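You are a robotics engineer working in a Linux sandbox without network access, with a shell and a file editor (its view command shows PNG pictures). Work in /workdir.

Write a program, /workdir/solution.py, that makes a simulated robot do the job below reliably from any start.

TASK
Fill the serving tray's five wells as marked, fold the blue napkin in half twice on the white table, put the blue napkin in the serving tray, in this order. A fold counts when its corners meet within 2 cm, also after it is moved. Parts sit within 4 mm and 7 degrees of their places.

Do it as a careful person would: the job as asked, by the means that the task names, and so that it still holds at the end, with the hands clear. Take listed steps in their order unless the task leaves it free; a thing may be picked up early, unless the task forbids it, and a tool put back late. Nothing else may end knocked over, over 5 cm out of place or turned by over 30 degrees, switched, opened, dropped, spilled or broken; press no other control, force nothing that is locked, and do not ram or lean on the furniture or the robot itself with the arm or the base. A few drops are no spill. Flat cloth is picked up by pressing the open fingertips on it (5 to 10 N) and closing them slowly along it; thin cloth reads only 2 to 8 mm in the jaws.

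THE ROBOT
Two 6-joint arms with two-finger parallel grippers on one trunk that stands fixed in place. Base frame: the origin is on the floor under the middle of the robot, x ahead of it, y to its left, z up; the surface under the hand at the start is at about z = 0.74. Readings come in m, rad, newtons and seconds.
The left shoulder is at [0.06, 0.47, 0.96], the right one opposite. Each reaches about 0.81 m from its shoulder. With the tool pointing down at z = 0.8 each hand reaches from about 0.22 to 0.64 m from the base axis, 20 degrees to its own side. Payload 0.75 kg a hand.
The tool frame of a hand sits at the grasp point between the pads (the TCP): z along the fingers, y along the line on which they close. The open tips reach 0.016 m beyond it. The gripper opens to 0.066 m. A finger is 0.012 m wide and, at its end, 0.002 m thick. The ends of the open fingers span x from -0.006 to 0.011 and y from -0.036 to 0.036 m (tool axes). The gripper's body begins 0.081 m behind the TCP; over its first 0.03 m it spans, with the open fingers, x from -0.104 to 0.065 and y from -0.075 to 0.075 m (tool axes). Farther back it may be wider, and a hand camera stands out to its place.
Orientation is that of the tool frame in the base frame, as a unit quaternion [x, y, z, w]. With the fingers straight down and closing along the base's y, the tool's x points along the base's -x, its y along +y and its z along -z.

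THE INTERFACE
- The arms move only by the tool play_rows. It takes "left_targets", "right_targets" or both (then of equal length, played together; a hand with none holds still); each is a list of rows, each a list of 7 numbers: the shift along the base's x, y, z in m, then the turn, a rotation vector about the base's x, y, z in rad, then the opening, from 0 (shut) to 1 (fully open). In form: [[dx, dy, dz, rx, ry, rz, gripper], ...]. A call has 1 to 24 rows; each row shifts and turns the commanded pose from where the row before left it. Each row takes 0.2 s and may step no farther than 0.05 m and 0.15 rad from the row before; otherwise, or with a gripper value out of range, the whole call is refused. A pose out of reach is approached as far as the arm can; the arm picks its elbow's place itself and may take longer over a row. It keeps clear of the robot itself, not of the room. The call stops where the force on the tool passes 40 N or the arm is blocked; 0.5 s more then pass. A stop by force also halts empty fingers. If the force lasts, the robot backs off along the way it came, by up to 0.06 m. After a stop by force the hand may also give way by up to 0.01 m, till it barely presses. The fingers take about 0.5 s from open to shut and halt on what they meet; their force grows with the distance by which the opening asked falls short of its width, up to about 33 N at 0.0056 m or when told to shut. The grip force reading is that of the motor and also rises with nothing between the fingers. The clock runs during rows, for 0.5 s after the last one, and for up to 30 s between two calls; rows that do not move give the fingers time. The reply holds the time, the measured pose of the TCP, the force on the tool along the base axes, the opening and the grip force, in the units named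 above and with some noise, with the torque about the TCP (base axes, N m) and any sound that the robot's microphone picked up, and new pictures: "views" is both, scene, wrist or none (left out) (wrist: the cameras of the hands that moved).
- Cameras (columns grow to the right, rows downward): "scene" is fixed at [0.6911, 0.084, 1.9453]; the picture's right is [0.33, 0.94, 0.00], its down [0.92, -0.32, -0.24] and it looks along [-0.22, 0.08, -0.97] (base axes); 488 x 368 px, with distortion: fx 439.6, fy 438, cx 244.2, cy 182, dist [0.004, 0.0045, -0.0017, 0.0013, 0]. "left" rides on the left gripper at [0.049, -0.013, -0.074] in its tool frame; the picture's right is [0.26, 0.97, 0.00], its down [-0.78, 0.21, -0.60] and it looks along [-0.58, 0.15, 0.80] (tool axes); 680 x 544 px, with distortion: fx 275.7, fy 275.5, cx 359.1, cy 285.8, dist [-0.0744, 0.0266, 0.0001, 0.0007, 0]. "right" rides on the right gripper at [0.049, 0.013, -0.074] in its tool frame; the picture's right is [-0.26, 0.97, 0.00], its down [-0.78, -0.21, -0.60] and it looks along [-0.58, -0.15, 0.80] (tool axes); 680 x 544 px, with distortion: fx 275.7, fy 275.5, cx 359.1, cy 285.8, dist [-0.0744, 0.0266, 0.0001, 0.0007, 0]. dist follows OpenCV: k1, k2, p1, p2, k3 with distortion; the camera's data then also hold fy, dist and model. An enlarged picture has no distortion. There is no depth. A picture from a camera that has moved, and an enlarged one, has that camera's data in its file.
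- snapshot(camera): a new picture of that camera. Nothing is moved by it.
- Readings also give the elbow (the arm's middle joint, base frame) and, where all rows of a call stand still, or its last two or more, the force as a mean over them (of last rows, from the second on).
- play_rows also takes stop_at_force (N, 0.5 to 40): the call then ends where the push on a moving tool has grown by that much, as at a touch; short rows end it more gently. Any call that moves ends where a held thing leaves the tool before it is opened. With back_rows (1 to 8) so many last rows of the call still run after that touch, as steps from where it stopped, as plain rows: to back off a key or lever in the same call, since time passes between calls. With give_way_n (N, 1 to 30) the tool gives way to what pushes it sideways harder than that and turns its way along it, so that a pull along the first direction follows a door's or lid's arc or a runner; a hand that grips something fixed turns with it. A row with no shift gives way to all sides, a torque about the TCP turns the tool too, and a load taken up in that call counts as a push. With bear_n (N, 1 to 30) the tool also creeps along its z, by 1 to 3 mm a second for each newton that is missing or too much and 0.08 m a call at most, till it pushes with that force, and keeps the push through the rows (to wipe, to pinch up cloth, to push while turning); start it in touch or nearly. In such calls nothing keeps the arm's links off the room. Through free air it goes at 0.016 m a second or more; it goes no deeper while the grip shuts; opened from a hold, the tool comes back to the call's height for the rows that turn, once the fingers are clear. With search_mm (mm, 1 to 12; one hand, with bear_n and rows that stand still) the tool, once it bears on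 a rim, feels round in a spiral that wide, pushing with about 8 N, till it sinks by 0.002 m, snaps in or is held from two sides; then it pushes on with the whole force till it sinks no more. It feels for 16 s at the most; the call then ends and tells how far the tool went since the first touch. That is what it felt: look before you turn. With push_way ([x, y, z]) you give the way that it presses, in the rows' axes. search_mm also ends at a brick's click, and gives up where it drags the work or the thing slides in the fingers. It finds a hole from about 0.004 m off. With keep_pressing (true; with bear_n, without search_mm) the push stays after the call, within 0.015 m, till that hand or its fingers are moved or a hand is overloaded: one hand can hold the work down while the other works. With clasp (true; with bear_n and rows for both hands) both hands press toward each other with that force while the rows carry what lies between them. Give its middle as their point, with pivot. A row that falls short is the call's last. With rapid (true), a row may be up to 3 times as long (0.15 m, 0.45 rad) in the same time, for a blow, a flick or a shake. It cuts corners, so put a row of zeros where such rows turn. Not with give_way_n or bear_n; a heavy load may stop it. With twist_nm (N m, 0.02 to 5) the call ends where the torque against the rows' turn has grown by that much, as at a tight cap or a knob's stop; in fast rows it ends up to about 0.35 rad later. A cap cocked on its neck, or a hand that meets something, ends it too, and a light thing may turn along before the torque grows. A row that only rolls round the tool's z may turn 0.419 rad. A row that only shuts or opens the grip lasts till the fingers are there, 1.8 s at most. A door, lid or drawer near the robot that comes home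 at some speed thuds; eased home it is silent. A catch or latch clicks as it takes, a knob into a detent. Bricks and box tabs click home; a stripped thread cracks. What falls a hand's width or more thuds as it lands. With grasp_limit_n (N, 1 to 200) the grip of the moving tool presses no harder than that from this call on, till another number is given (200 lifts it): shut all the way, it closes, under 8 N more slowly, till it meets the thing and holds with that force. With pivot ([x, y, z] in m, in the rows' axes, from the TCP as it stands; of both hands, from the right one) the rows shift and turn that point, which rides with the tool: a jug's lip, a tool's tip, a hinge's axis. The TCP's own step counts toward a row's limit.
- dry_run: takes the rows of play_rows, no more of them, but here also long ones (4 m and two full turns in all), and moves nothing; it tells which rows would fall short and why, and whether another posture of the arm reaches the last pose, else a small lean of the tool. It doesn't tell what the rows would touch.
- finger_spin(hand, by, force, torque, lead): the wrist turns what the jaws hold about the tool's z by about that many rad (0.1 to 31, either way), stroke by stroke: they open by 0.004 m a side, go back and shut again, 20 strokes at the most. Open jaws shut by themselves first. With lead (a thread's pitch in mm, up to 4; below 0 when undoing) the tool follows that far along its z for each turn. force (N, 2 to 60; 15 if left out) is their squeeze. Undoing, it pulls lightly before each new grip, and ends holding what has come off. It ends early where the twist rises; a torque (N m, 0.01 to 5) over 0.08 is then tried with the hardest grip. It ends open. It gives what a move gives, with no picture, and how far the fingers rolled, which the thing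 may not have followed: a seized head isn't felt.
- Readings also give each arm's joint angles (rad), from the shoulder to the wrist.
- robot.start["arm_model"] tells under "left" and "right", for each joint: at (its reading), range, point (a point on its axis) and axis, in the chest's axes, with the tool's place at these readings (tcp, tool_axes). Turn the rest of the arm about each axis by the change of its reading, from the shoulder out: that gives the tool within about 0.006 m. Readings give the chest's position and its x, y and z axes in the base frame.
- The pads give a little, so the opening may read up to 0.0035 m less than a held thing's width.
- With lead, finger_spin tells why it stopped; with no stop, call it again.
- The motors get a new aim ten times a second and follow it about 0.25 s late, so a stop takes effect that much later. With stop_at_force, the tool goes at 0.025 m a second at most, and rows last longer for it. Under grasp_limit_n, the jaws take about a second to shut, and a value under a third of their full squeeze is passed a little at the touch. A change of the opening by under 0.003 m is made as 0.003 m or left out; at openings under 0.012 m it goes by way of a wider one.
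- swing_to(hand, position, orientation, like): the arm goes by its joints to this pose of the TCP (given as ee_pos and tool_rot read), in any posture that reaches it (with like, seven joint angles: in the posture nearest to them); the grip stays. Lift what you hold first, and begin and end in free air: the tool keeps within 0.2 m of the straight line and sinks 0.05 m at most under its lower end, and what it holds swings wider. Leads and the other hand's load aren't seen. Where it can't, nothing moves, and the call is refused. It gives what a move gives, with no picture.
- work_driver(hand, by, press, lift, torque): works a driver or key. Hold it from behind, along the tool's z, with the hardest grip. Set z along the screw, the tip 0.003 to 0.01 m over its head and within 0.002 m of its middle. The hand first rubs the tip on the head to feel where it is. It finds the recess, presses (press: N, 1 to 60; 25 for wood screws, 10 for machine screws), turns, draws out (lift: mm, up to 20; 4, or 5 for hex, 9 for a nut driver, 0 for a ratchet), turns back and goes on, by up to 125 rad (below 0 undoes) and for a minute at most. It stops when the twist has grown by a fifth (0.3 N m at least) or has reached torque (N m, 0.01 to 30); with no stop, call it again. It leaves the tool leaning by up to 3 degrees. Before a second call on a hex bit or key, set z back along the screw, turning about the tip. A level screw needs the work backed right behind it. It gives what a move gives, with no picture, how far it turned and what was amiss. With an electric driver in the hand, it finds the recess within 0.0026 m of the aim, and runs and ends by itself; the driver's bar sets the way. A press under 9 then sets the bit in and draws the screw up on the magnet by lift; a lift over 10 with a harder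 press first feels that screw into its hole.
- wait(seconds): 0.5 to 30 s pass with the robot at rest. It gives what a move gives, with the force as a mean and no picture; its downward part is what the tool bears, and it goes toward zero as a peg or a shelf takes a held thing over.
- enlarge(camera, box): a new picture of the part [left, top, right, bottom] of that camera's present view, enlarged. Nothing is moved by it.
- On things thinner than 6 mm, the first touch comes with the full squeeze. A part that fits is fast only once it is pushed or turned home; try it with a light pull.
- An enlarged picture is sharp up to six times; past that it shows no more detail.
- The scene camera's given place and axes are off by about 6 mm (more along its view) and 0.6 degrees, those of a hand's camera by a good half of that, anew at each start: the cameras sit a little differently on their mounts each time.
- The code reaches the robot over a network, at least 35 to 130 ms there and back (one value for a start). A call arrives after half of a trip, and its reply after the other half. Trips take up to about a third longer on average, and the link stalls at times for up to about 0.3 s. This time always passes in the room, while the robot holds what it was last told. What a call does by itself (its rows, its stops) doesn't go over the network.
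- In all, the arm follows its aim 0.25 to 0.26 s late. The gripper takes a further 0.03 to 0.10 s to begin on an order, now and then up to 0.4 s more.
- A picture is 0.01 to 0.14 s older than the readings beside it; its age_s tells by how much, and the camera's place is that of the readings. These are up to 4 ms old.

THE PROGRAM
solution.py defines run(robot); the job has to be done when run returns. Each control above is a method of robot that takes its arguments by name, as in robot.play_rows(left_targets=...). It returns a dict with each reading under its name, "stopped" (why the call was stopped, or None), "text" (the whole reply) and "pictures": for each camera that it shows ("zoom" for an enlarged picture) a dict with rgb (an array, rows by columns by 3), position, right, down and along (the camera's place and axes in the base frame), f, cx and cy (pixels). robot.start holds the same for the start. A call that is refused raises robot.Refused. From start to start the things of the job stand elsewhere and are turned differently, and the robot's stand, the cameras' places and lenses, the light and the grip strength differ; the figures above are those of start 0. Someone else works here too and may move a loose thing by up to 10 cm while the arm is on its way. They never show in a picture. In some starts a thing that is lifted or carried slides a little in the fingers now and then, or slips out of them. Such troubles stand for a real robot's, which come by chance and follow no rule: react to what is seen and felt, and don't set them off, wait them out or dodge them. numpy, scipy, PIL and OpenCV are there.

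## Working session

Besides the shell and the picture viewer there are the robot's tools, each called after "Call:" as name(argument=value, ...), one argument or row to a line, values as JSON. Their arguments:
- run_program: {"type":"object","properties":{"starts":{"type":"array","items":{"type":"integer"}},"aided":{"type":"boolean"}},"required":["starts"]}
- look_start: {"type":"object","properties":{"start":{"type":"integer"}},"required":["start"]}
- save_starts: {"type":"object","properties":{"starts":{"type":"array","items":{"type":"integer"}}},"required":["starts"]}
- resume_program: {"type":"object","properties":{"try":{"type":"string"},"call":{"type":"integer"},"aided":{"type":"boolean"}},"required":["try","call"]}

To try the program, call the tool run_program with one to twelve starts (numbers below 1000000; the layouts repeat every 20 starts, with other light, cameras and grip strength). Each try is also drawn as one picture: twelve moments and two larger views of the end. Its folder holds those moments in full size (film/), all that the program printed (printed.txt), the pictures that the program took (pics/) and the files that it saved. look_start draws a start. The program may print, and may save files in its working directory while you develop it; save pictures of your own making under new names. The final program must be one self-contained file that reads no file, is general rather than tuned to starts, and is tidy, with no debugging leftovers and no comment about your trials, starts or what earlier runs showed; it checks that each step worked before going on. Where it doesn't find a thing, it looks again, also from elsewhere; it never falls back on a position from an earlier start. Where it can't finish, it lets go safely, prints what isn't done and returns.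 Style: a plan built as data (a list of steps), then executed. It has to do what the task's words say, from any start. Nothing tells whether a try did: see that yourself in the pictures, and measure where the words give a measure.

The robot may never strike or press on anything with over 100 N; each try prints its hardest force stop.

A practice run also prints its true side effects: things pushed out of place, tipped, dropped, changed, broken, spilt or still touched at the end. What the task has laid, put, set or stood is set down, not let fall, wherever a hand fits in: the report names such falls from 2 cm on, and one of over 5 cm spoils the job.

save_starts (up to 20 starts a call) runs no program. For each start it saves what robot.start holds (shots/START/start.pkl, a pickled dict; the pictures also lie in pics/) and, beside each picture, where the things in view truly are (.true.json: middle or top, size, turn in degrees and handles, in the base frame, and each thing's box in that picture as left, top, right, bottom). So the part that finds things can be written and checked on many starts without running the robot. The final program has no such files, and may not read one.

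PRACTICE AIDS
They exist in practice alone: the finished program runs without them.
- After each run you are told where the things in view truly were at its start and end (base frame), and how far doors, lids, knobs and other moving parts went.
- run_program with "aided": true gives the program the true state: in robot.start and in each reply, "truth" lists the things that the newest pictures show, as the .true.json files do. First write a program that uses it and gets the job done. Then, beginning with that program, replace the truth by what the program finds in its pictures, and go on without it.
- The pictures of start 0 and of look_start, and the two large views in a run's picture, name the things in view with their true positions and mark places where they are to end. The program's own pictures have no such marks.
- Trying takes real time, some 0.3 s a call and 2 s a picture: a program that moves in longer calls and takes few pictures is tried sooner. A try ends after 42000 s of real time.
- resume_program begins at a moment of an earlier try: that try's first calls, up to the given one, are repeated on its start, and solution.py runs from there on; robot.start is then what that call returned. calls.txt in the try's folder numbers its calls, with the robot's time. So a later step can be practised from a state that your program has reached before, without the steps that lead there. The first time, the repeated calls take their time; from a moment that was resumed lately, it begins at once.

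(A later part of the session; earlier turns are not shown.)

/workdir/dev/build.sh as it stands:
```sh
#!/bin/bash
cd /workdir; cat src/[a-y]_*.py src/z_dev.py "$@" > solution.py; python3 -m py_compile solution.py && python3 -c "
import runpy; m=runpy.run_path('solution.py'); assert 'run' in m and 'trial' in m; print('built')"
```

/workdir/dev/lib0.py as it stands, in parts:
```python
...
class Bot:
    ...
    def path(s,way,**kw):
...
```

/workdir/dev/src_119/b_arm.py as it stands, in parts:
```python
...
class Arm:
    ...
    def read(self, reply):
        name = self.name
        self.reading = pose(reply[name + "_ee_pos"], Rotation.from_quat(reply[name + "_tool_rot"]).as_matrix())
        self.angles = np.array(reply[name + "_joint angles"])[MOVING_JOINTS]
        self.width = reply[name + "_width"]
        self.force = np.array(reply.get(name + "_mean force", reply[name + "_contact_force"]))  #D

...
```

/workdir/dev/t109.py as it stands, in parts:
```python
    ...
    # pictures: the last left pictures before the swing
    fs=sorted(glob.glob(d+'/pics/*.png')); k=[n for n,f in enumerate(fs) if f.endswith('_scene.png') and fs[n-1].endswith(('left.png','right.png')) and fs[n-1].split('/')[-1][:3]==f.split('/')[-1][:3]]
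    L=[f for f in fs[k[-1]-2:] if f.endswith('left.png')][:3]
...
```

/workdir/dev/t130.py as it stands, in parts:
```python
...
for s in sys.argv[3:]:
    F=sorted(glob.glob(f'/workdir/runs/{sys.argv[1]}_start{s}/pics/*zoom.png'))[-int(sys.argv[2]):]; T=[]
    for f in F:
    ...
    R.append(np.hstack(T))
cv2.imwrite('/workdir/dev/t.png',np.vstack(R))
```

```bash
cd /workdir && for r in 118 117 110; do for d in runs/${r}_start*; do echo -n "${d:5:3} ${d: -3} "; python3 - $d <<'P'
import sys,re,ast,numpy as np
t=open(sys.argv[1]+'/log.txt').read()
try:
    held=re.findall(r'held (\[.*?\])',t)[-1]; f1=ast.literal_eval(re.findall(r'SPREAD fold1 \d+ (\[\[.*?\]\])',t)[-1])
    seen=re.findall(r'AT seen tip off (\[.*?\]) corners from goal (\[\[.*?\]\])',t)[-1]; s=np.array(ast.literal_eval(seen[1]))-ast.literal_eval(seen[0])
    dr=re.findall(r'AT drawn tip off (\[.*?\]) corners from goal (\[\[.*?\]\])',t)[-1]; d=np.array(ast.literal_eval(dr[1]))-ast.literal_eval(dr[0])
    la=re.findall(r'AT laid tip off (\[.*?\]) corners from goal (\[\[.*?\]\])',t)[-1]; l=np.array(ast.literal_eval(la[1]))
    b=re.findall(r'SPREAD before carry (\d+) (\[\[.*?\]\])',t)[-1]; B=np.array(ast.literal_eval(b[1])); e=re.findall(r'SPREAD END (\d+) (\[\[.*?\]\])',t)[-1]; E=np.array(ast.literal_eval(e[1]))
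    print('held',held,'seen',s[0].tolist(),s[3].tolist(),'tip',la[0],'low',l[1:3,:2].tolist(),'top',(l[[0,3]]-ast.literal_eval(la[0])).tolist(),'table',b[0],B[:,:2].tolist(),'end',e[0])
except Exception as x: print('-',repr(x))
P
done; done; grep -h -E "SPREAD|JOB" runs/116_start345/log.txt | cut -c1-200
```

```text
118 301 held [30, 28, -10] seen [32, 24, 16] [22, 18, 16] tip [-28, 34, 13] low [[-3, 8], [-3, 1]] top [[29, 20, 25], [18, 14, 23]] table 18 [[13, -7], [-1, 4], [1, -4], [2, -10]] end 13
118 309 held [33, 27, -6] seen [36, 25, 10] [26, 21, 13] tip [-30, 35, 13] low [[-1, 0], [1, 0]] top [[32, 18, 24], [23, 14, 24]] table 11 [[10, 2], [-2, 1], [2, -1], [1, -3]] end 12
118 328 held [32, 28, -7] seen [34, 22, 17] [24, 17, 18] tip [-29, 34, 15] low [[2, 1], [2, -1]] top [[29, 22, 22], [19, 14, 23]] table 12 [[6, -2], [-1, 2], [1, -2], [-6, -8]] end 13
118 345 held [31, 28, -11] seen [35, 27, 13] [24, 21, 13] tip [-28, 34, 16] low [[0, 4], [-1, 0]] top [[32, 24, 22], [21, 15, 23]] table 13 [[13, -3], [1, 2], [-1, -2], [2, -6]] end 13
118 354 held [34, 29, -12] seen [33, 27, 13] [25, 20, 13] tip [-31, 35, 11] low [[2, 3], [1, -2]] top [[30, 20, 25], [23, 11, 24]] table 9 [[5, -3], [1, 3], [-1, -3], [-4, -5]] end 15
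118 357 held [31, 27, -11] seen [35, 23, 15] [23, 19, 16] tip [-27, 34, 14] low [[1, 2], [0, -1]] top [[31, 16, 24], [18, 12, 24]] table 12 [[11, -5], [1, 2], [-1, -2], [0, -8]] end 13
118 358 held [32, 29, -11] seen [37, 28, 13] [25, 22, 14] tip [-29, 35, 13] low [[1, 3], [-2, -1]] top [[34, 22, 25], [22, 13, 24]] table 14 [[13, -2], [1, 2], [-1, -2], [2, -4]] end 17
118 370 held [29, 30, -9] seen [31, 24, 17] [21, 19, 18] tip [-25, 35, 12] low [[-2, 2], [0, -1]] top [[28, 22, 21], [18, 14, 21]] table 12 [[11, 0], [-1, 2], [1, -2], [2, -2]] end 12
118 375 held [34, 27, -9] seen [36, 25, 15] [25, 20, 15] tip [-31, 35, 12] low [[1, 3], [0, -1]] top [[31, 21, 24], [20, 12, 24]] table 11 [[9, -3], [1, 2], [-1, -2], [-2, -7]] end 7
118 528 held [31, 29, -10] seen [31, 27, 16] [24, 20, 18] tip [-29, 35, 12] low [[1, 4], [0, 0]] top [[28, 23, 22], [20, 15, 24]] table 9 [[6, -2], [0, 3], [0, -3], [-2, -5]] end 8
118 529 held [31, 29, -10] seen [34, 28, 12] [22, 23, 14] tip [-28, 34, 14] low [[1, 3], [0, 0]] top [[30, 22, 23], [19, 15, 23]] table 12 [[11, -2], [0, 2], [0, -2], [-1, -5]] end 16
118 534 held [32, 28, -11] seen [34, 25, 13] [24, 20, 15] tip [-30, 34, 15] low [[2, 0], [1, -3]] top [[30, 20, 23], [19, 13, 23]] table 13 [[8, -3], [0, 2], [0, -2], [-4, -7]] end 13
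117 301 held [31, 27, -10] seen [34, 27, 13] [22, 21, 15] tip [-34, 40, 16] low [[1, 0], [0, -4]] top [[31, 22, 24], [20, 14, 23]] table 27 [[10, -21], [-1, 2], [1, -2], [0, -25]] end 29
117 309 held [32, 27, -6] seen [40, 25, 9] [27, 21, 14] tip [-34, 43, 13] low [[1, 4], [2, 3]] top [[39, 18, 22], [24, 12, 24]] table 14 [[10, 4], [-1, 1], [1, -1], [-4, 1]] end 14
117 328 held [32, 29, -8] seen [33, 26, 19] [23, 19, 20] tip [-34, 43, 14] low [[2, 4], [1, 0]] top [[30, 21, 26], [20, 14, 26]] table 8 [[3, 3], [0, 2], [0, -2], [-5, 2]] end 14
117 345 held [32, 30, -10] seen [34, 27, 14] [24, 23, 16] tip [-34, 43, 13] low [[2, 5], [3, 3]] top [[32, 20, 25], [21, 14, 26]] table 10 [[6, 5], [-1, 1], [1, -1], [-4, 2]] end 13
117 354 held [32, 29, -11] seen [32, 25, 16] [23, 20, 16] tip [-34, 42, 14] low [[5, 6], [4, 2]] top [[29, 19, 24], [20, 7, 24]] table 9 [[2, 1], [0, 2], [0, -2], [-7, 0]] end 18
117 357 held [31, 27, -7] seen [36, 25, 12] [21, 20, 14] tip [-31, 43, 14] low [[3, 4], [3, 2]] top [[32, 16, 27], [18, 11, 25]] table 12 [[8, 3], [0, 1], [0, -1], [-3, -1]] end 10
117 358 held [32, 29, -11] seen [36, 29, 12] [26, 22, 12] tip [-33, 43, 14] low [[2, 8], [1, 6]] top [[35, 21, 23], [24, 11, 23]] table 12 [[11, 2], [1, 2], [-1, -2], [-1, -1]] end 9
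117 370 held [29, 29, -10] seen [31, 26, 15] [22, 20, 18] tip [-31, 43, 11] low [[3, 5], [2, 1]] top [[29, 18, 24], [19, 14, 22]] table 11 [[5, 8], [1, 3], [-1, -3], [-6, 6]] end 13
117 375 held [33, 26, -7] seen [36, 20, 17] [25, 14, 17] tip [-33, 40, 16] low [[2, 6], [1, 2]] top [[30, 17, 24], [20, 10, 22]] table 26 [[12, 2], [0, 2], [0, -2], [2, -20]] end 28
117 528 held [32, 28, -9] seen [34, 27, 14] [24, 21, 15] tip [-33, 42, 14] low [[4, 8], [4, 4]] top [[32, 19, 26], [22, 15, 23]] table 9 [[5, 4], [0, 2], [0, -2], [-4, 2]] end 12
117 529 held [31, 29, -10] seen [32, 27, 13] [23, 21, 17] tip [-33, 43, 14] low [[4, 5], [3, 3]] top [[31, 19, 23], [21, 14, 24]] table 10 [[6, 5], [1, 1], [-1, -1], [-5, 3]] end 14
117 534 held [30, 28, -11] seen [30, 25, 14] [21, 17, 18] tip [-31, 43, 13] low [[7, 7], [7, 2]] top [[28, 22, 20], [18, 9, 24]] table 10 [[2, 1], [0, 3], [0, -3], [-7, -1]] end 20
110 301 held [30, 27, -10] seen [31, 24, 17] [23, 18, 17] tip [-29, 40, 13] low [[-7, -7], [-6, -14]] top [[29, 27, 11], [22, 19, 16]] table 58 [[15, 19], [-2, 3], [2, -3], [5, -36]] end 40
110 309 held [30, 29, -10] seen [32, 27, 14] [24, 20, 17] tip [-28, 41, 15] low [[5, 5], [5, 2]] top [[31, 27, 11], [23, 20, 15]] table 21 [[15, -14], [-1, 2], [1, -2], [4, -17]] end 17
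110 328 held [31, 28, -9] seen [34, 23, 15] [21, 19, 17] tip [-28, 41, 14] low [[3, 3], [2, 0]] top [[33, 25, 13], [22, 20, 17]] table 10 [[9, 4], [0, 2], [0, -2], [-1, 2]] end 10
110 345 held [31, 29, -10] seen [35, 28, 12] [19, 17, 19] tip [-31, 39, 14] low [[4, 5], [5, 3]] top [[33, 32, 7], [20, 17, 19]] table 24 [[12, -19], [0, 2], [0, -2], [0, -23]] end 26
110 354 held [34, 30, -10] seen [34, 27, 13] [24, 21, 15] tip [-32, 41, 13] low [[4, 9], [3, 5]] top [[35, 20, 19], [24, 17, 19]] table 10 [[9, 1], [0, 2], [0, -2], [0, -3]] end 15
110 357 held [31, 27, -11] seen [31, 26, 12] [22, 17, 17] tip [-27, 42, 13] low [[4, 6], [2, 1]] top [[31, 25, 10], [21, 15, 17]] table 12 [[11, 3], [1, 3], [-1, -3], [2, -1]] end 10
110 358 held [31, 28, -10] seen [36, 28, 14] [24, 22, 15] tip [-28, 42, 13] low [[2, 6], [1, 3]] top [[36, 24, 16], [25, 17, 18]] table 16 [[15, 4], [1, 2], [-1, -2], [4, 0]] end 17
110 370 held [30, 30, -11] seen [34, 28, 13] [21, 22, 13] tip [-28, 41, 15] low [[3, 1], [3, -2]] top [[34, 29, 11], [22, 23, 12]] table 19 [[15, -11], [1, 1], [-1, -1], [5, -15]] end 16
110 375 held [32, 27, -8] seen [34, 19, 19] [22, 14, 18] tip [-30, 42, 13] low [[4, 4], [2, 0]] top [[32, 23, 15], [21, 15, 17]] table 25 [[12, -20], [1, 2], [-1, -2], [0, -22]] end 24
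110 528 held [32, 27, -8] seen [35, 27, 13] [25, 22, 16] tip [-29, 40, 17] low [[2, 3], [1, 0]] top [[31, 32, 6], [25, 18, 19]] table 13 [[12, -4], [-1, 2], [1, -2], [3, -7]] end 14
110 529 held [33, 30, -11] seen [33, 27, 15] [26, 21, 16] tip [-31, 40, 16] low [[4, 12], [3, 8]] top [[33, 25, 15], [26, 19, 17]] table 10 [[8, -3], [0, 2], [0, -2], [0, -7]] end 12
110 534 held [31, 28, -10] seen [36, 26, 12] [22, 19, 16] tip [-28, 39, 18] low [[3, 3], [1, -1]] top [[35, 21, 16], [21, 16, 18]] table 16 [[13, -7], [0, 3], [0, -3], [3, -11]] end 17
JOB {'run': '110', 'call': 161, 'V': {'lead': 0.0, 'side': 0.0, 'kind': 'do=stroke_trial+lead=0', 'do': 'stroke_trial'}, 'do': 'stroke_trial'}
SPREAD left off 13 [[8, -3, 4], [0, 2, 1], [0, -2, 2], [-4, -6, 3]] at [543, -58] top 0.766 0.27
SPREAD stroke 13 [[9, -3, 4], [-1, 2, 1], [1, -2, 2], [-4, -7, 3]] at [543, -58] top 0.766 0.27
SPREAD stroke 13 [[8, -5, 5], [0, 2, 1], [0, -2, 2], [-4, -8, 3]] at [544, -57] top 0.766 0.26
SPREAD stroke 11 [[8, -6, 4], [-1, 2, 1], [1, -2, 2], [-4, -8, 2]] at [544, -57] top 0.767 0.26
```

```bash
cd /workdir && cat > dev/t131.py <<'P'
"""the hand pictures round the release of the second fold: t131.py KIND RUN[_START]...  (KIND: l0 laid, l1 opened, l2 left, r0, r1, r2)"""
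import sys,glob,cv2,numpy as np,os
T=[]
for a in sys.argv[2:]:
  for d in sorted(glob.glob('/workdir/runs/'+(a.replace('_','_start') if '_' in a else a+'_start*'))):
    P={}
    for f in glob.glob(d+'/pics/*.png'): n,k=os.path.basename(f)[:-4].split('_'); P.setdefault(int(n),set()).add(k)
    n=max(n for n in P if len(P[n])==3)
    if not n: continue
    L=[m for m in sorted(P) if m>=n and 'left' in P[m]]; R=[m for m in sorted(P) if m>=n and 'right' in P[m]]
    for kind in sys.argv[1].split(','):
        f=f'{d}/pics/{(L if kind[0]=="l" else R)[int(kind[1])]:03d}_{"left" if kind[0]=="l" else "right"}.png'
        im=cv2.imread(f)[30:430,140:600]; im=cv2.resize(im,(253,220),interpolation=cv2.INTER_AREA); cv2.putText(im,d[-3:]+' '+kind,(4,14),0,0.5,(0,0,255),2); T.append(im)
T+=[0*T[0]]*(-len(T)%6); cv2.imwrite('/workdir/dev/t.png',np.vstack([np.hstack(T[i:i+6]) for i in range(0,len(T),6)]))
P
python3 dev/t131.py l1 119 120
```

```text
(no output)
```

View /workdir/dev/t.png

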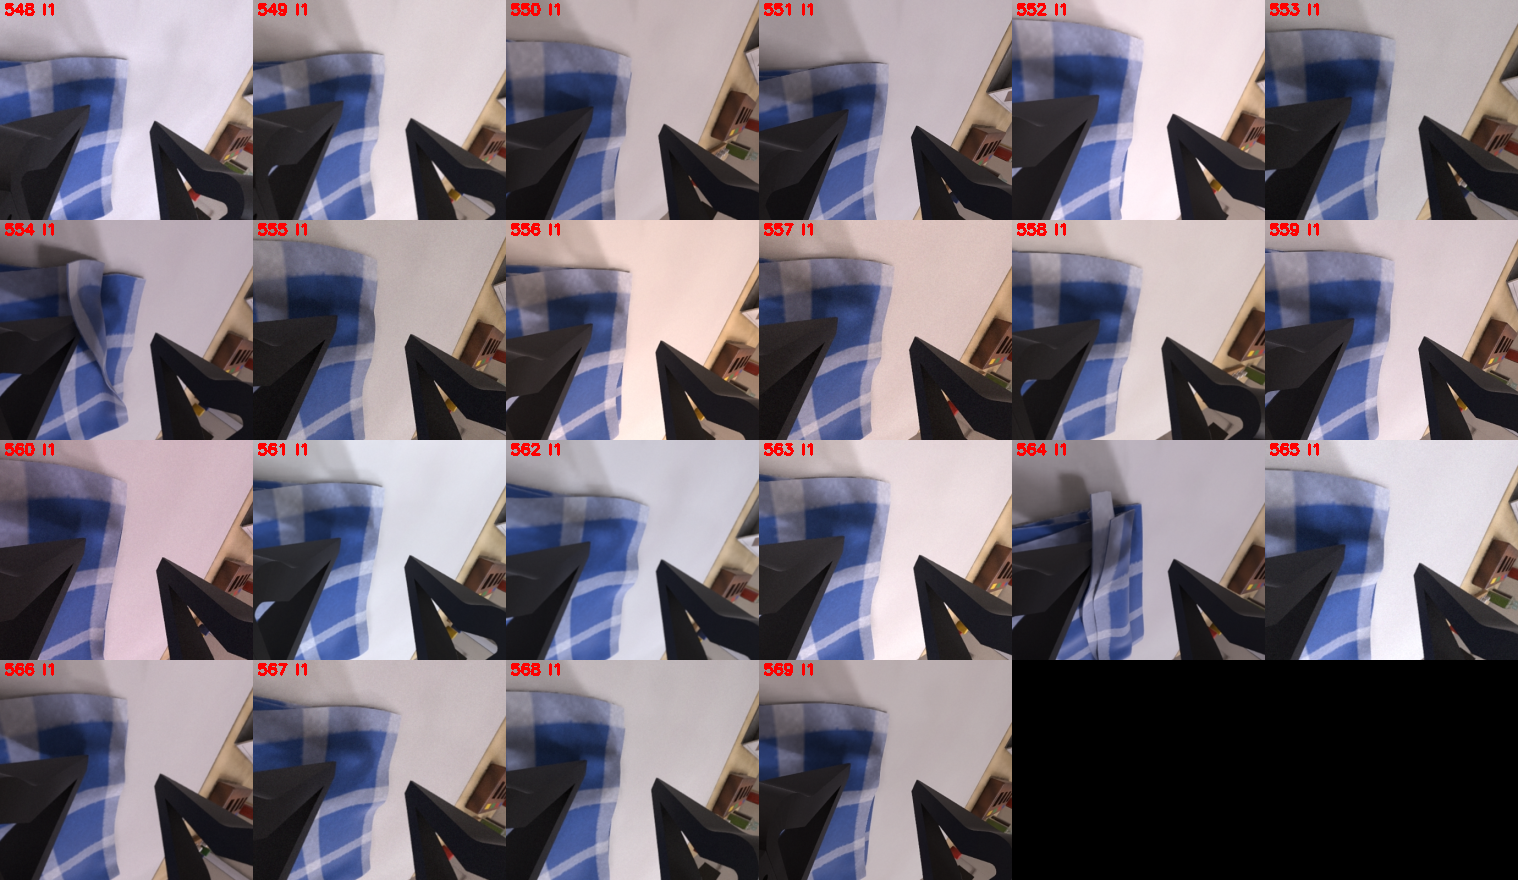

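```bash
cd /workdir && python3 dev/t131.py l0,r0,r1,r2,l1,l2 120_562 120_567 119_554 120_560 120_563
```

```text
(no output)
```

View /workdir/dev/t.png

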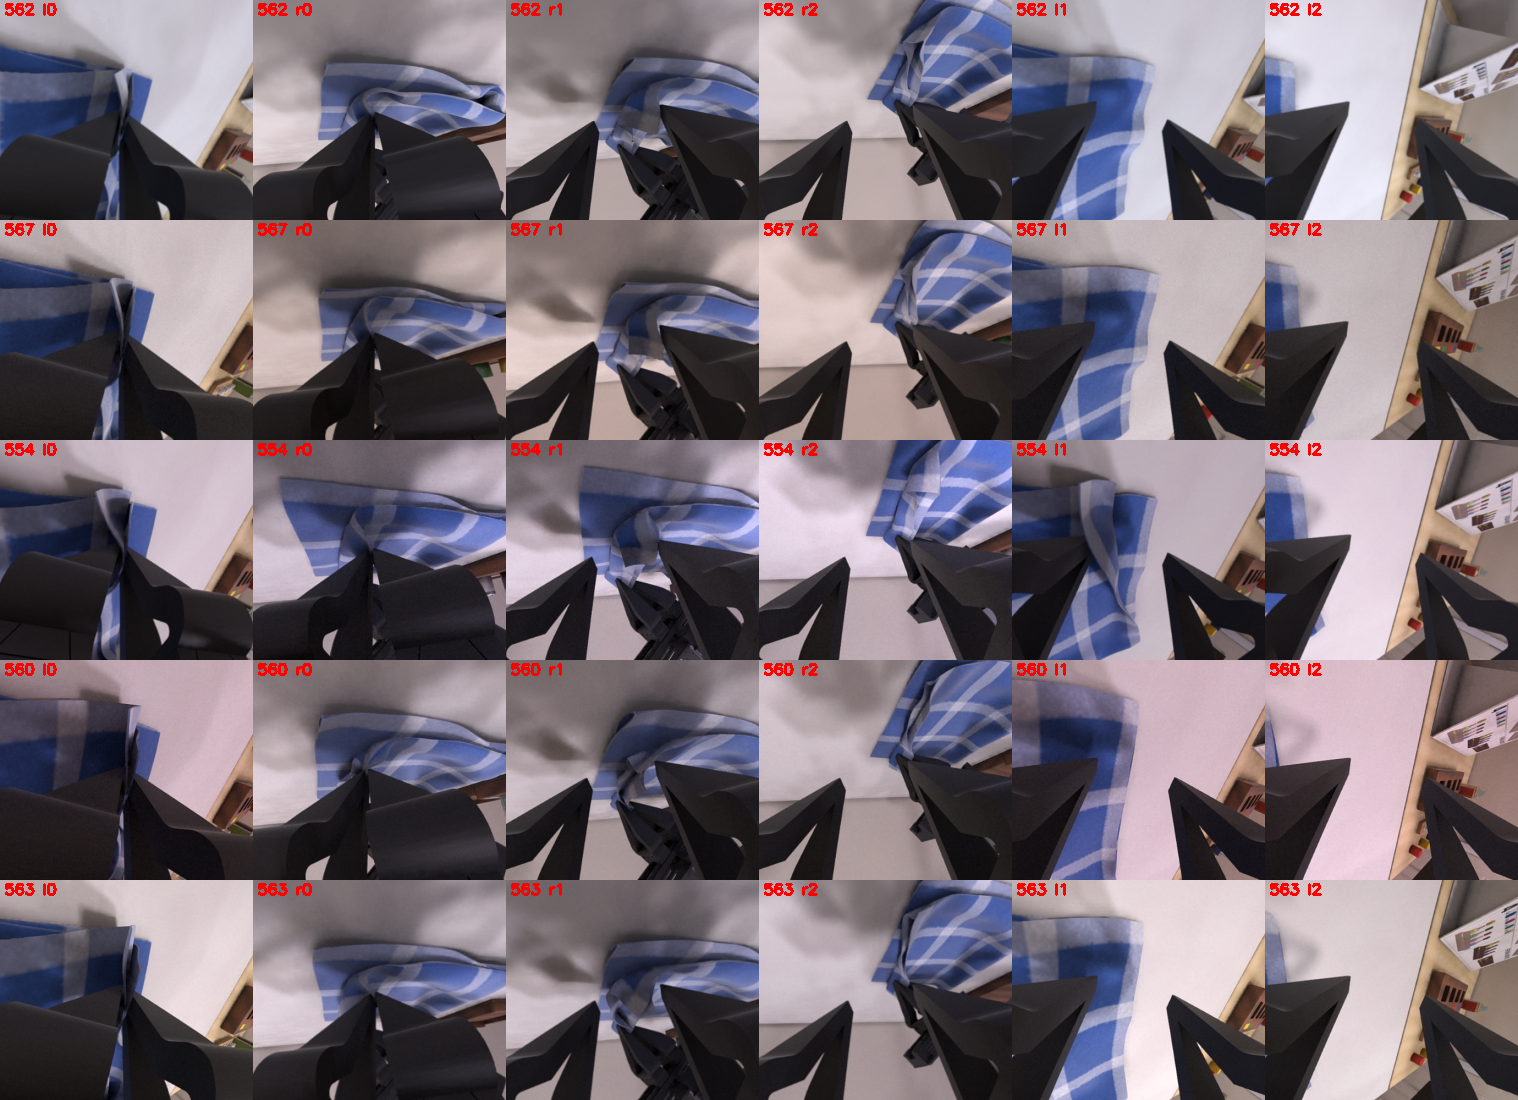

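```bash
cd /workdir && cat > dev/t132.py <<'P'
"""left hand pictures before the lay: t132.py 'offsets' RUN_START...  (offset: counted back in the left pictures from the laid one)"""
import sys,glob,cv2,numpy as np,os
T=[]; K=[int(k) for k in sys.argv[1].split(',')]
for a in sys.argv[2:]:
  for d in sorted(glob.glob('/workdir/runs/'+(a.replace('_','_start') if '_' in a else a+'_start*'))):
    P={}
    for f in glob.glob(d+'/pics/*.png'): n,k=os.path.basename(f)[:-4].split('_'); P.setdefault(int(n),set()).add(k)
    n=max(n for n in P if len(P[n])==3)
    L=[m for m in sorted(P) if m<=n and 'left' in P[m]][::-1]
    for k in K:
        im=cv2.imread(f'{d}/pics/{L[k]:03d}_left.png')[30:430,110:570]; im=cv2.resize(im,(220,191),interpolation=cv2.INTER_AREA); cv2.putText(im,f'{d[-3:]} {L[k]}',(4,14),0,0.5,(0,0,255),2); T.append(im)
T+=[0*T[0]]*(-len(T)%7); cv2.imwrite('/workdir/dev/t.png',np.vstack([np.hstack(T[i:i+7]) for i in range(0,len(T),7)]))
P
python3 dev/t132.py 8,7,6,5,4,3,2 120_562 120_567 119_554 120_564 120_560 120_563
```

```text
(no output)
```

View /workdir/dev/t.png

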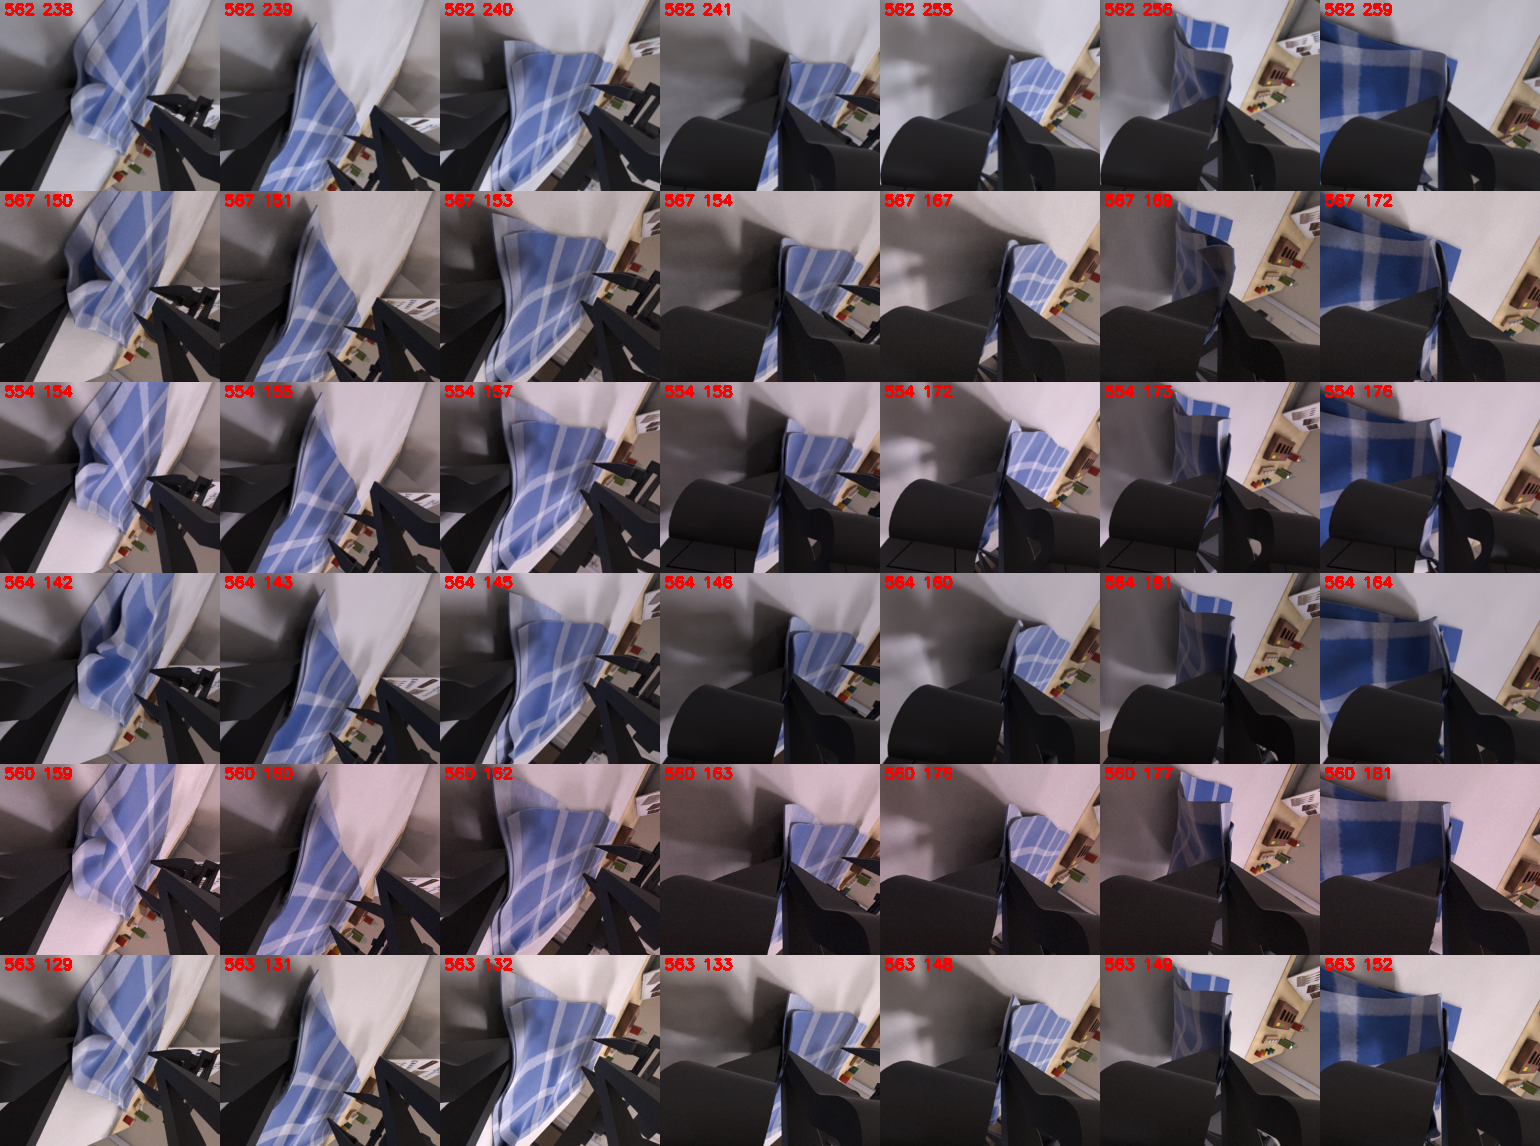

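```bash
cd /workdir && python3 - <<'P'
import glob,cv2,numpy as np,os
T=[]
for a in ['120_start562','120_start567','119_start554','120_start564','120_start560','120_start563']:
    d='runs/'+a; P={}
    for f in glob.glob(d+'/pics/*.png'): n,k=os.path.basename(f)[:-4].split('_'); P.setdefault(int(n),set()).add(k)
    n=max(n for n in P if len(P[n])==3)
    z=max(m for m in P if m<n and 'zoom' in P[m]); l=max(m for m in P if m<z and 'left' in P[m]); r=max(m for m in P if m<z and 'right' in P[m])
    im=cv2.imread(f'{d}/pics/{z:03d}_zoom.png'); im=cv2.resize(im,(260,260),interpolation=cv2.INTER_AREA); cv2.putText(im,a[-3:],(4,14),0,0.5,(0,0,255),2)
    L=cv2.resize(cv2.imread(f'{d}/pics/{l:03d}_left.png')[40:400,180:540],(260,260),interpolation=cv2.INTER_AREA); R=cv2.resize(cv2.imread(f'{d}/pics/{r:03d}_right.png')[40:400,180:540],(260,260),interpolation=cv2.INTER_AREA)
    L=np.clip(L*1.4,0,255).astype(np.uint8)
    T.append(np.vstack([im,L,R]))
cv2.imwrite('dev/t.png',np.hstack(T))
P
```

```text
(no output)
```

View /workdir/dev/t.png

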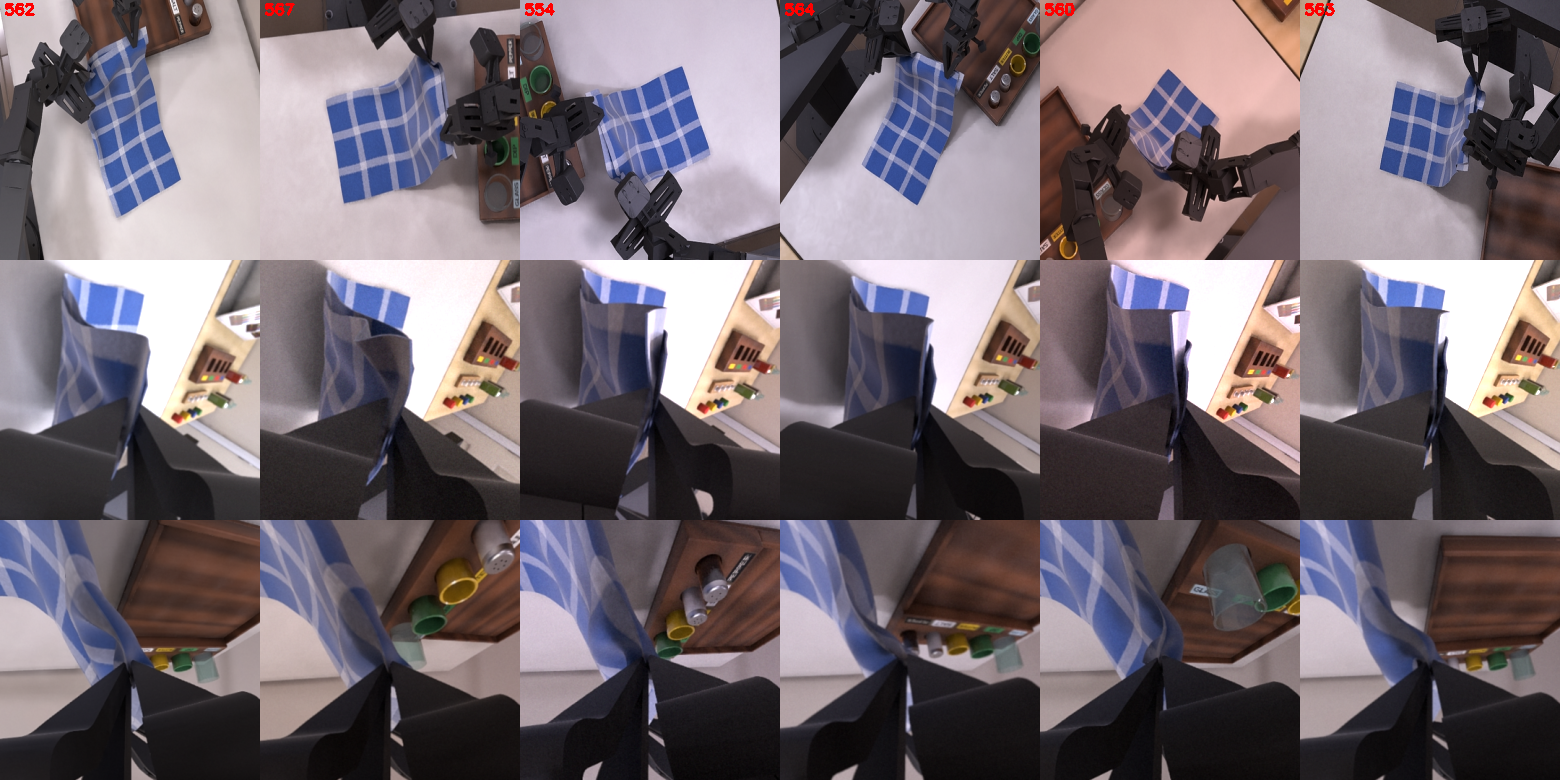

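```bash
cd /workdir && cat dev/base.py && dev/build.sh dev/base.py
```

```text
PARK = {"left": pose([0.24, 0.56, 1.0], pointing_down(0.0)), "right": pose([0.24, -0.50, 1.0], pointing_down(0.0))}
DOWN = [0, 0, -1]
def table_points(low=(0.24, -0.34), high=(0.72, 0.24)):
    return grid([low[0], high[0]], [low[1], high[1]], [TABLE_Z])
def park(body, arms, yaw=0.0):
    body.move({a: [a.leaning(raised(a.tool @ pose([0, 0, -0.03]), max(0, 0.90 - a.tool[2, 3])), spare=0.015), pose(PARK[a.name][:3, 3], pointing_down(yaw * (1 if a.name == "right" else -1)))] for a in arms}, step=0.049)
def look(body, tag, height=CLOTH_Z, points=None):
    c = Cloth(body.scene_view(table_points() if points is None else points), height); nap(tag)
    f, sides = c.box(); note("seen", 1e3 * f[:2, 3], np.degrees(heading(f[:3, 0])).round(1), 1e3 * sides, round(c.share, 3), len(c.squares)); return c
class Grip:
    def __init__(s, tool, opening, inward=None, sweep=0.0, tilt=(0, 0), hover=0.012):
        s.tool, s.opening, s.inward, s.sweep, s.tilt, s.hover = tool, opening, np.zeros(3) if inward is None else inward, sweep, np.radians(tilt), hover
    def at(s, share):
        """pose when the fingers have come this share of their way"""
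        angle = s.tilt[0] + share * (s.tilt[1] - s.tilt[0])
        return nudged(s.tool, np.r_[s.inward * s.sweep * share * s.opening / 2, angle * np.cross(s.inward, UP)], apply(s.tool, TIP))
def pinch(body, cloth, grips, force, tilt=0.9, via=None, lift=0.04, rows=11):
    body.move({a: (via or {}).get(a, []) + [a.leaning(raised(g.at(0), 0.08), g.tool[:3, 1], 0.004)] for a, g in grips.items()}, {a: g.opening for a, g in grips.items()}, rest=1, views="wrist")
    for a in grips: a.take_bearings(body.hand_view(a), lambda eye: cloth.edges)
    goals = {}
    for a, g in grips.items():
        t = g.at(0); out = level(a.bearing(t[:3, 3]))
        goals[a] = nudged(t, np.r_[UP * g.hover - (0.0015 + 0.00045 * force) * out, np.radians(tilt) * np.cross(UP, out)], apply(t, TIP))
    body.settle(goals, within=(0.0015, 0.006), tries=3)
    body.grip({a: g.opening for a, g in grips.items()}, rows=10, bear_n=force, push_way=DOWN, views="wrist")
    for a, g in grips.items():
        t = g.at(0); e = gap(t, a.tool); note("pressed", a.name, 1e3 * e[:3], np.degrees(e[3:]))
    ways, widths = {}, {}
    for a, g in grips.items():
        widths[a] = list(np.linspace(g.opening, 0.013, rows + 1)[1:]) + [0.0] * 4
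        ways[a] = [nudged(a.aim, gap(g.at(0), g.at(1 - w / g.opening))) @ pose([0.001 * ((i + 1) % 2), 0, 0]) for i, w in enumerate(widths[a])]
    body.play(ways, widths, bear_n=force, push_way=DOWN, views="wrist")
    for a, g in grips.items():
        e = gap(g.at(1), a.tool); note("closed", a.name, 1e3 * e[:3], np.degrees(e[3:]), "WIDTH", round(a.width * 1e3, 1))
    nap("closed")
    body.move({a: raised(a.tool, lift) for a in grips}, step=0.02, rest=1, views="wrist")
    for a in grips: a.aim = a.reading
    return all(a.width > 0.0012 for a in grips)
def carry(body, spots, origin, end, length, roll, extra=0.03, over=0.0, ratio=1.18, release=0.02, taut=0.0, hook=None, rolling=False, ridge=0.022):
    rel = {a: inverse(origin) @ t for a, t in spots.items()}
    rel = {a: pose(t[:3, 3] + [0, np.sign(t[1, 3]) * taut / 2, 0], t) for a, t in rel.items()}
    def at(frame): return {a: a.leaning(frame @ rel[a], frame[:3, 1] if rolling else None, spare=0.012) for a in spots}
    def go(frames, step, **k):
        poses = [at(f) for f in frames]; body.move({a: [p[a] for p in poses] for a in spots}, step=step, **k)
    def back(d, h, r=0.0): return end @ pose([-d, 0, h], turn([0, r, 0]))
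    run = ratio * length + extra; high = length + 0.02 + over
    top = raised(pose(origin[:3, 3] + [-0.02, 0, 0], origin), high); start = back(run, high, roll / 2)
    go([between(origin, top, 0.5), top] + [between(top, start, k / 4) for k in range(1, 5)], 0.025, rest=2, views="both"); nap("hanging")
    if hook: hook()
    down = [back(run, length + 0.02, roll / 2)] * (over > 0)
    go(down + [back((run + extra) / 2, length / 2 + 0.017, roll * 0.75), back(extra, 0.014, roll), back(0, 0.004, roll)], 0.018, rest=1)
    for a in spots: a.aim = a.reading
    go([back(0, 0.012, roll)], 0.02, rest=1, views="both"); nap("laid")
    for a in spots: a.aim = a.reading
    body.grip({a: release for a in spots})
    go([back(-ridge, 0.018, roll / 2), back(-ridge - 0.008, 0.05), back(-0.02, 0.1)], 0.015, views="wrist")
def run(robot):
    try: trial(robot)
    except Trouble as t: say("TROUBLE", t)
    except Exception:
        import traceback; say("CRASH", traceback.format_exc())
        if LOG is None: raise
def corners(): return np.array(TRUTH["blue napkin"]["own_corners"]) * 1e3
def worst(tag):
    if not TRUTH: return 0
    c = corners(); w = np.linalg.norm(c[:, None] - c, axis=2).max(); say("WORST", tag, round(w), (c - c.mean(0)).round().astype(int)[:, :2].tolist()); return w
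def fold1(body, end, opening=0.047, taut=0.0, yaw1=0.0, away=False, extra=0.03, twist=0.0, bias=0.0, left_opening=0.047, left_shift=0.0):
    L, R = body.left, body.right
    park(body, (L, R), 0.8); c = look(body, "start"); w = Weave(c); map_truth(c)
    pts = {a: apply(w.frame, w.at(bias + side * twist + left_shift * (side > 0), side * (HALF_SIDE - 0.018))) for a, side in ((L, 1), (R, -1))}
    across = heading(pts[R] - pts[L]); spots = {}
    for a, yaw in ((L, across), (R, across + np.pi)):
        t = tip_at(pts[a], pointing_down(yaw)); spots[a] = a.leaning(t, t[:3, 1], 0.012)
    if not pinch(body, c, {a: Grip(t, left_opening if a is L else opening) for a, t in spots.items()}, 4): raise Trouble("FAILED pinch 1")
    carry(body, spots, flat((pts[L] + pts[R]) / 2, across - np.pi / 2 + np.pi * away), flat(np.add(end, (L.shift + R.shift)[:2] / 2), np.pi + yaw1 + np.pi * away), 0.181 - opening / 2, np.radians(15), taut=taut, extra=extra)
    return w

SEEN = [np.eye(3)[:2]]
def corner_of(outline, frame, signs, reach=0.035):
    local = apply(inverse(frame), outline)[:, :2] * signs
    near = local[np.linalg.norm(local - local[local.sum(1).argmax()], axis=1) < reach]
    return apply(frame, np.r_[near.max(0) * signs, 0])
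def map_truth(c):
    if not TRUTH: return
    f = c.box()[0]; seen = np.array([corner_of(c.outline, f, np.array(s), 0.01)[:2] for s in ((-1, 1), (-1, -1), (1, -1), (1, 1))])
    SEEN[0] = cv2.estimateAffinePartial2D(corners()[:, :2] / 1e3, seen, method=cv2.LMEDS)[0]
    note("truth map residual", 1e3 * (seen_corners()[:, :2] - seen).ravel())
def seen_corners():
    c = corners() / 1e3; return np.c_[np.c_[c[:, :2], np.ones(4)] @ SEEN[0].T, c[:, 2]]
HAND_BOXES = np.array([[[-0.026, -0.076, -0.098], [0.026, 0.076, -0.068]], [[-0.106, -0.023, -0.135], [-0.03, 0.023, -0.092]], [[0.02, -0.03, -0.088], [0.066, 0.03, -0.062]],
                       [[-0.03, -0.03, -0.23], [0.03, 0.03, -0.098]], [[-0.027, -0.06, -0.068], [0.027, 0.06, -0.04]]])
HAND_POINTS = np.concatenate([grid(*np.linspace(low, high, 5).T) for low, high in HAND_BOXES])
def clearance(one, other):
    p = apply(inverse(one) @ other, HAND_POINTS)[:, None]
    return np.linalg.norm(np.maximum(np.maximum(HAND_BOXES[:, 0] - p, p - HAND_BOXES[:, 1]), 0), axis=2).min()
def keep(name, view):
    pickle.dump({k: (v.astype(np.uint8) if k == "rgb" else v) for k, v in view.__dict__.items() if k != "_blurred"}, open(f"{name}.pkl", "wb"))
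def caught(grip_arm, which):
    tip = apply(grip_arm.tool, TIP); c = seen_corners()[which]
    note("corners from the tip", (1e3 * (c - tip)).round().astype(int).tolist(), "width", round(1e3 * grip_arm.width, 1))
    return bool((c[:, 2] > tip[2] - 0.028).all() and (np.linalg.norm(c - tip, axis=1) < 0.05).all())
def approach(body, nears, goals):
    """comes to the goals without turning back, making up for the lag seen on the way"""
    body.move(nears, step=0.02, rest=1)
    ways = {}
    for a, goal in goals.items():
        lag = gap(a.reading, a.aim); note("lag", a.name, 1e3 * lag[:3], np.degrees(lag[3:]))
        ways[a] = straight(a.aim, nudged(a.reading_for(goal), lag), 0.012); ways[a] += ways[a][-1:]
    body.play(ways, views="wrist")
    for a, goal in goals.items(): e = gap(goal, a.tool); note("arrived", a.name, 1e3 * e[:3], np.degrees(e[3:]))Traceback (most recent call last):
  File "<string>", line 2, in <module>
    import runpy; m=runpy.run_path('solution.py'); assert 'run' in m and 'trial' in m; print('built')
                    ~~~~~~~~~~~~~~^^^^^^^^^^^^^^^
  File "<frozen runpy>", line 294, in run_path
  File "<frozen runpy>", line 98, in _run_module_code
  File "<frozen runpy>", line 88, in _run_code
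  File "solution.py", line 2469, in <module>
    def look(body, tag, height=CLOTH_Z, points=None):
                               ^^^^^^^
NameError: name 'CLOTH_Z' is not defined
```

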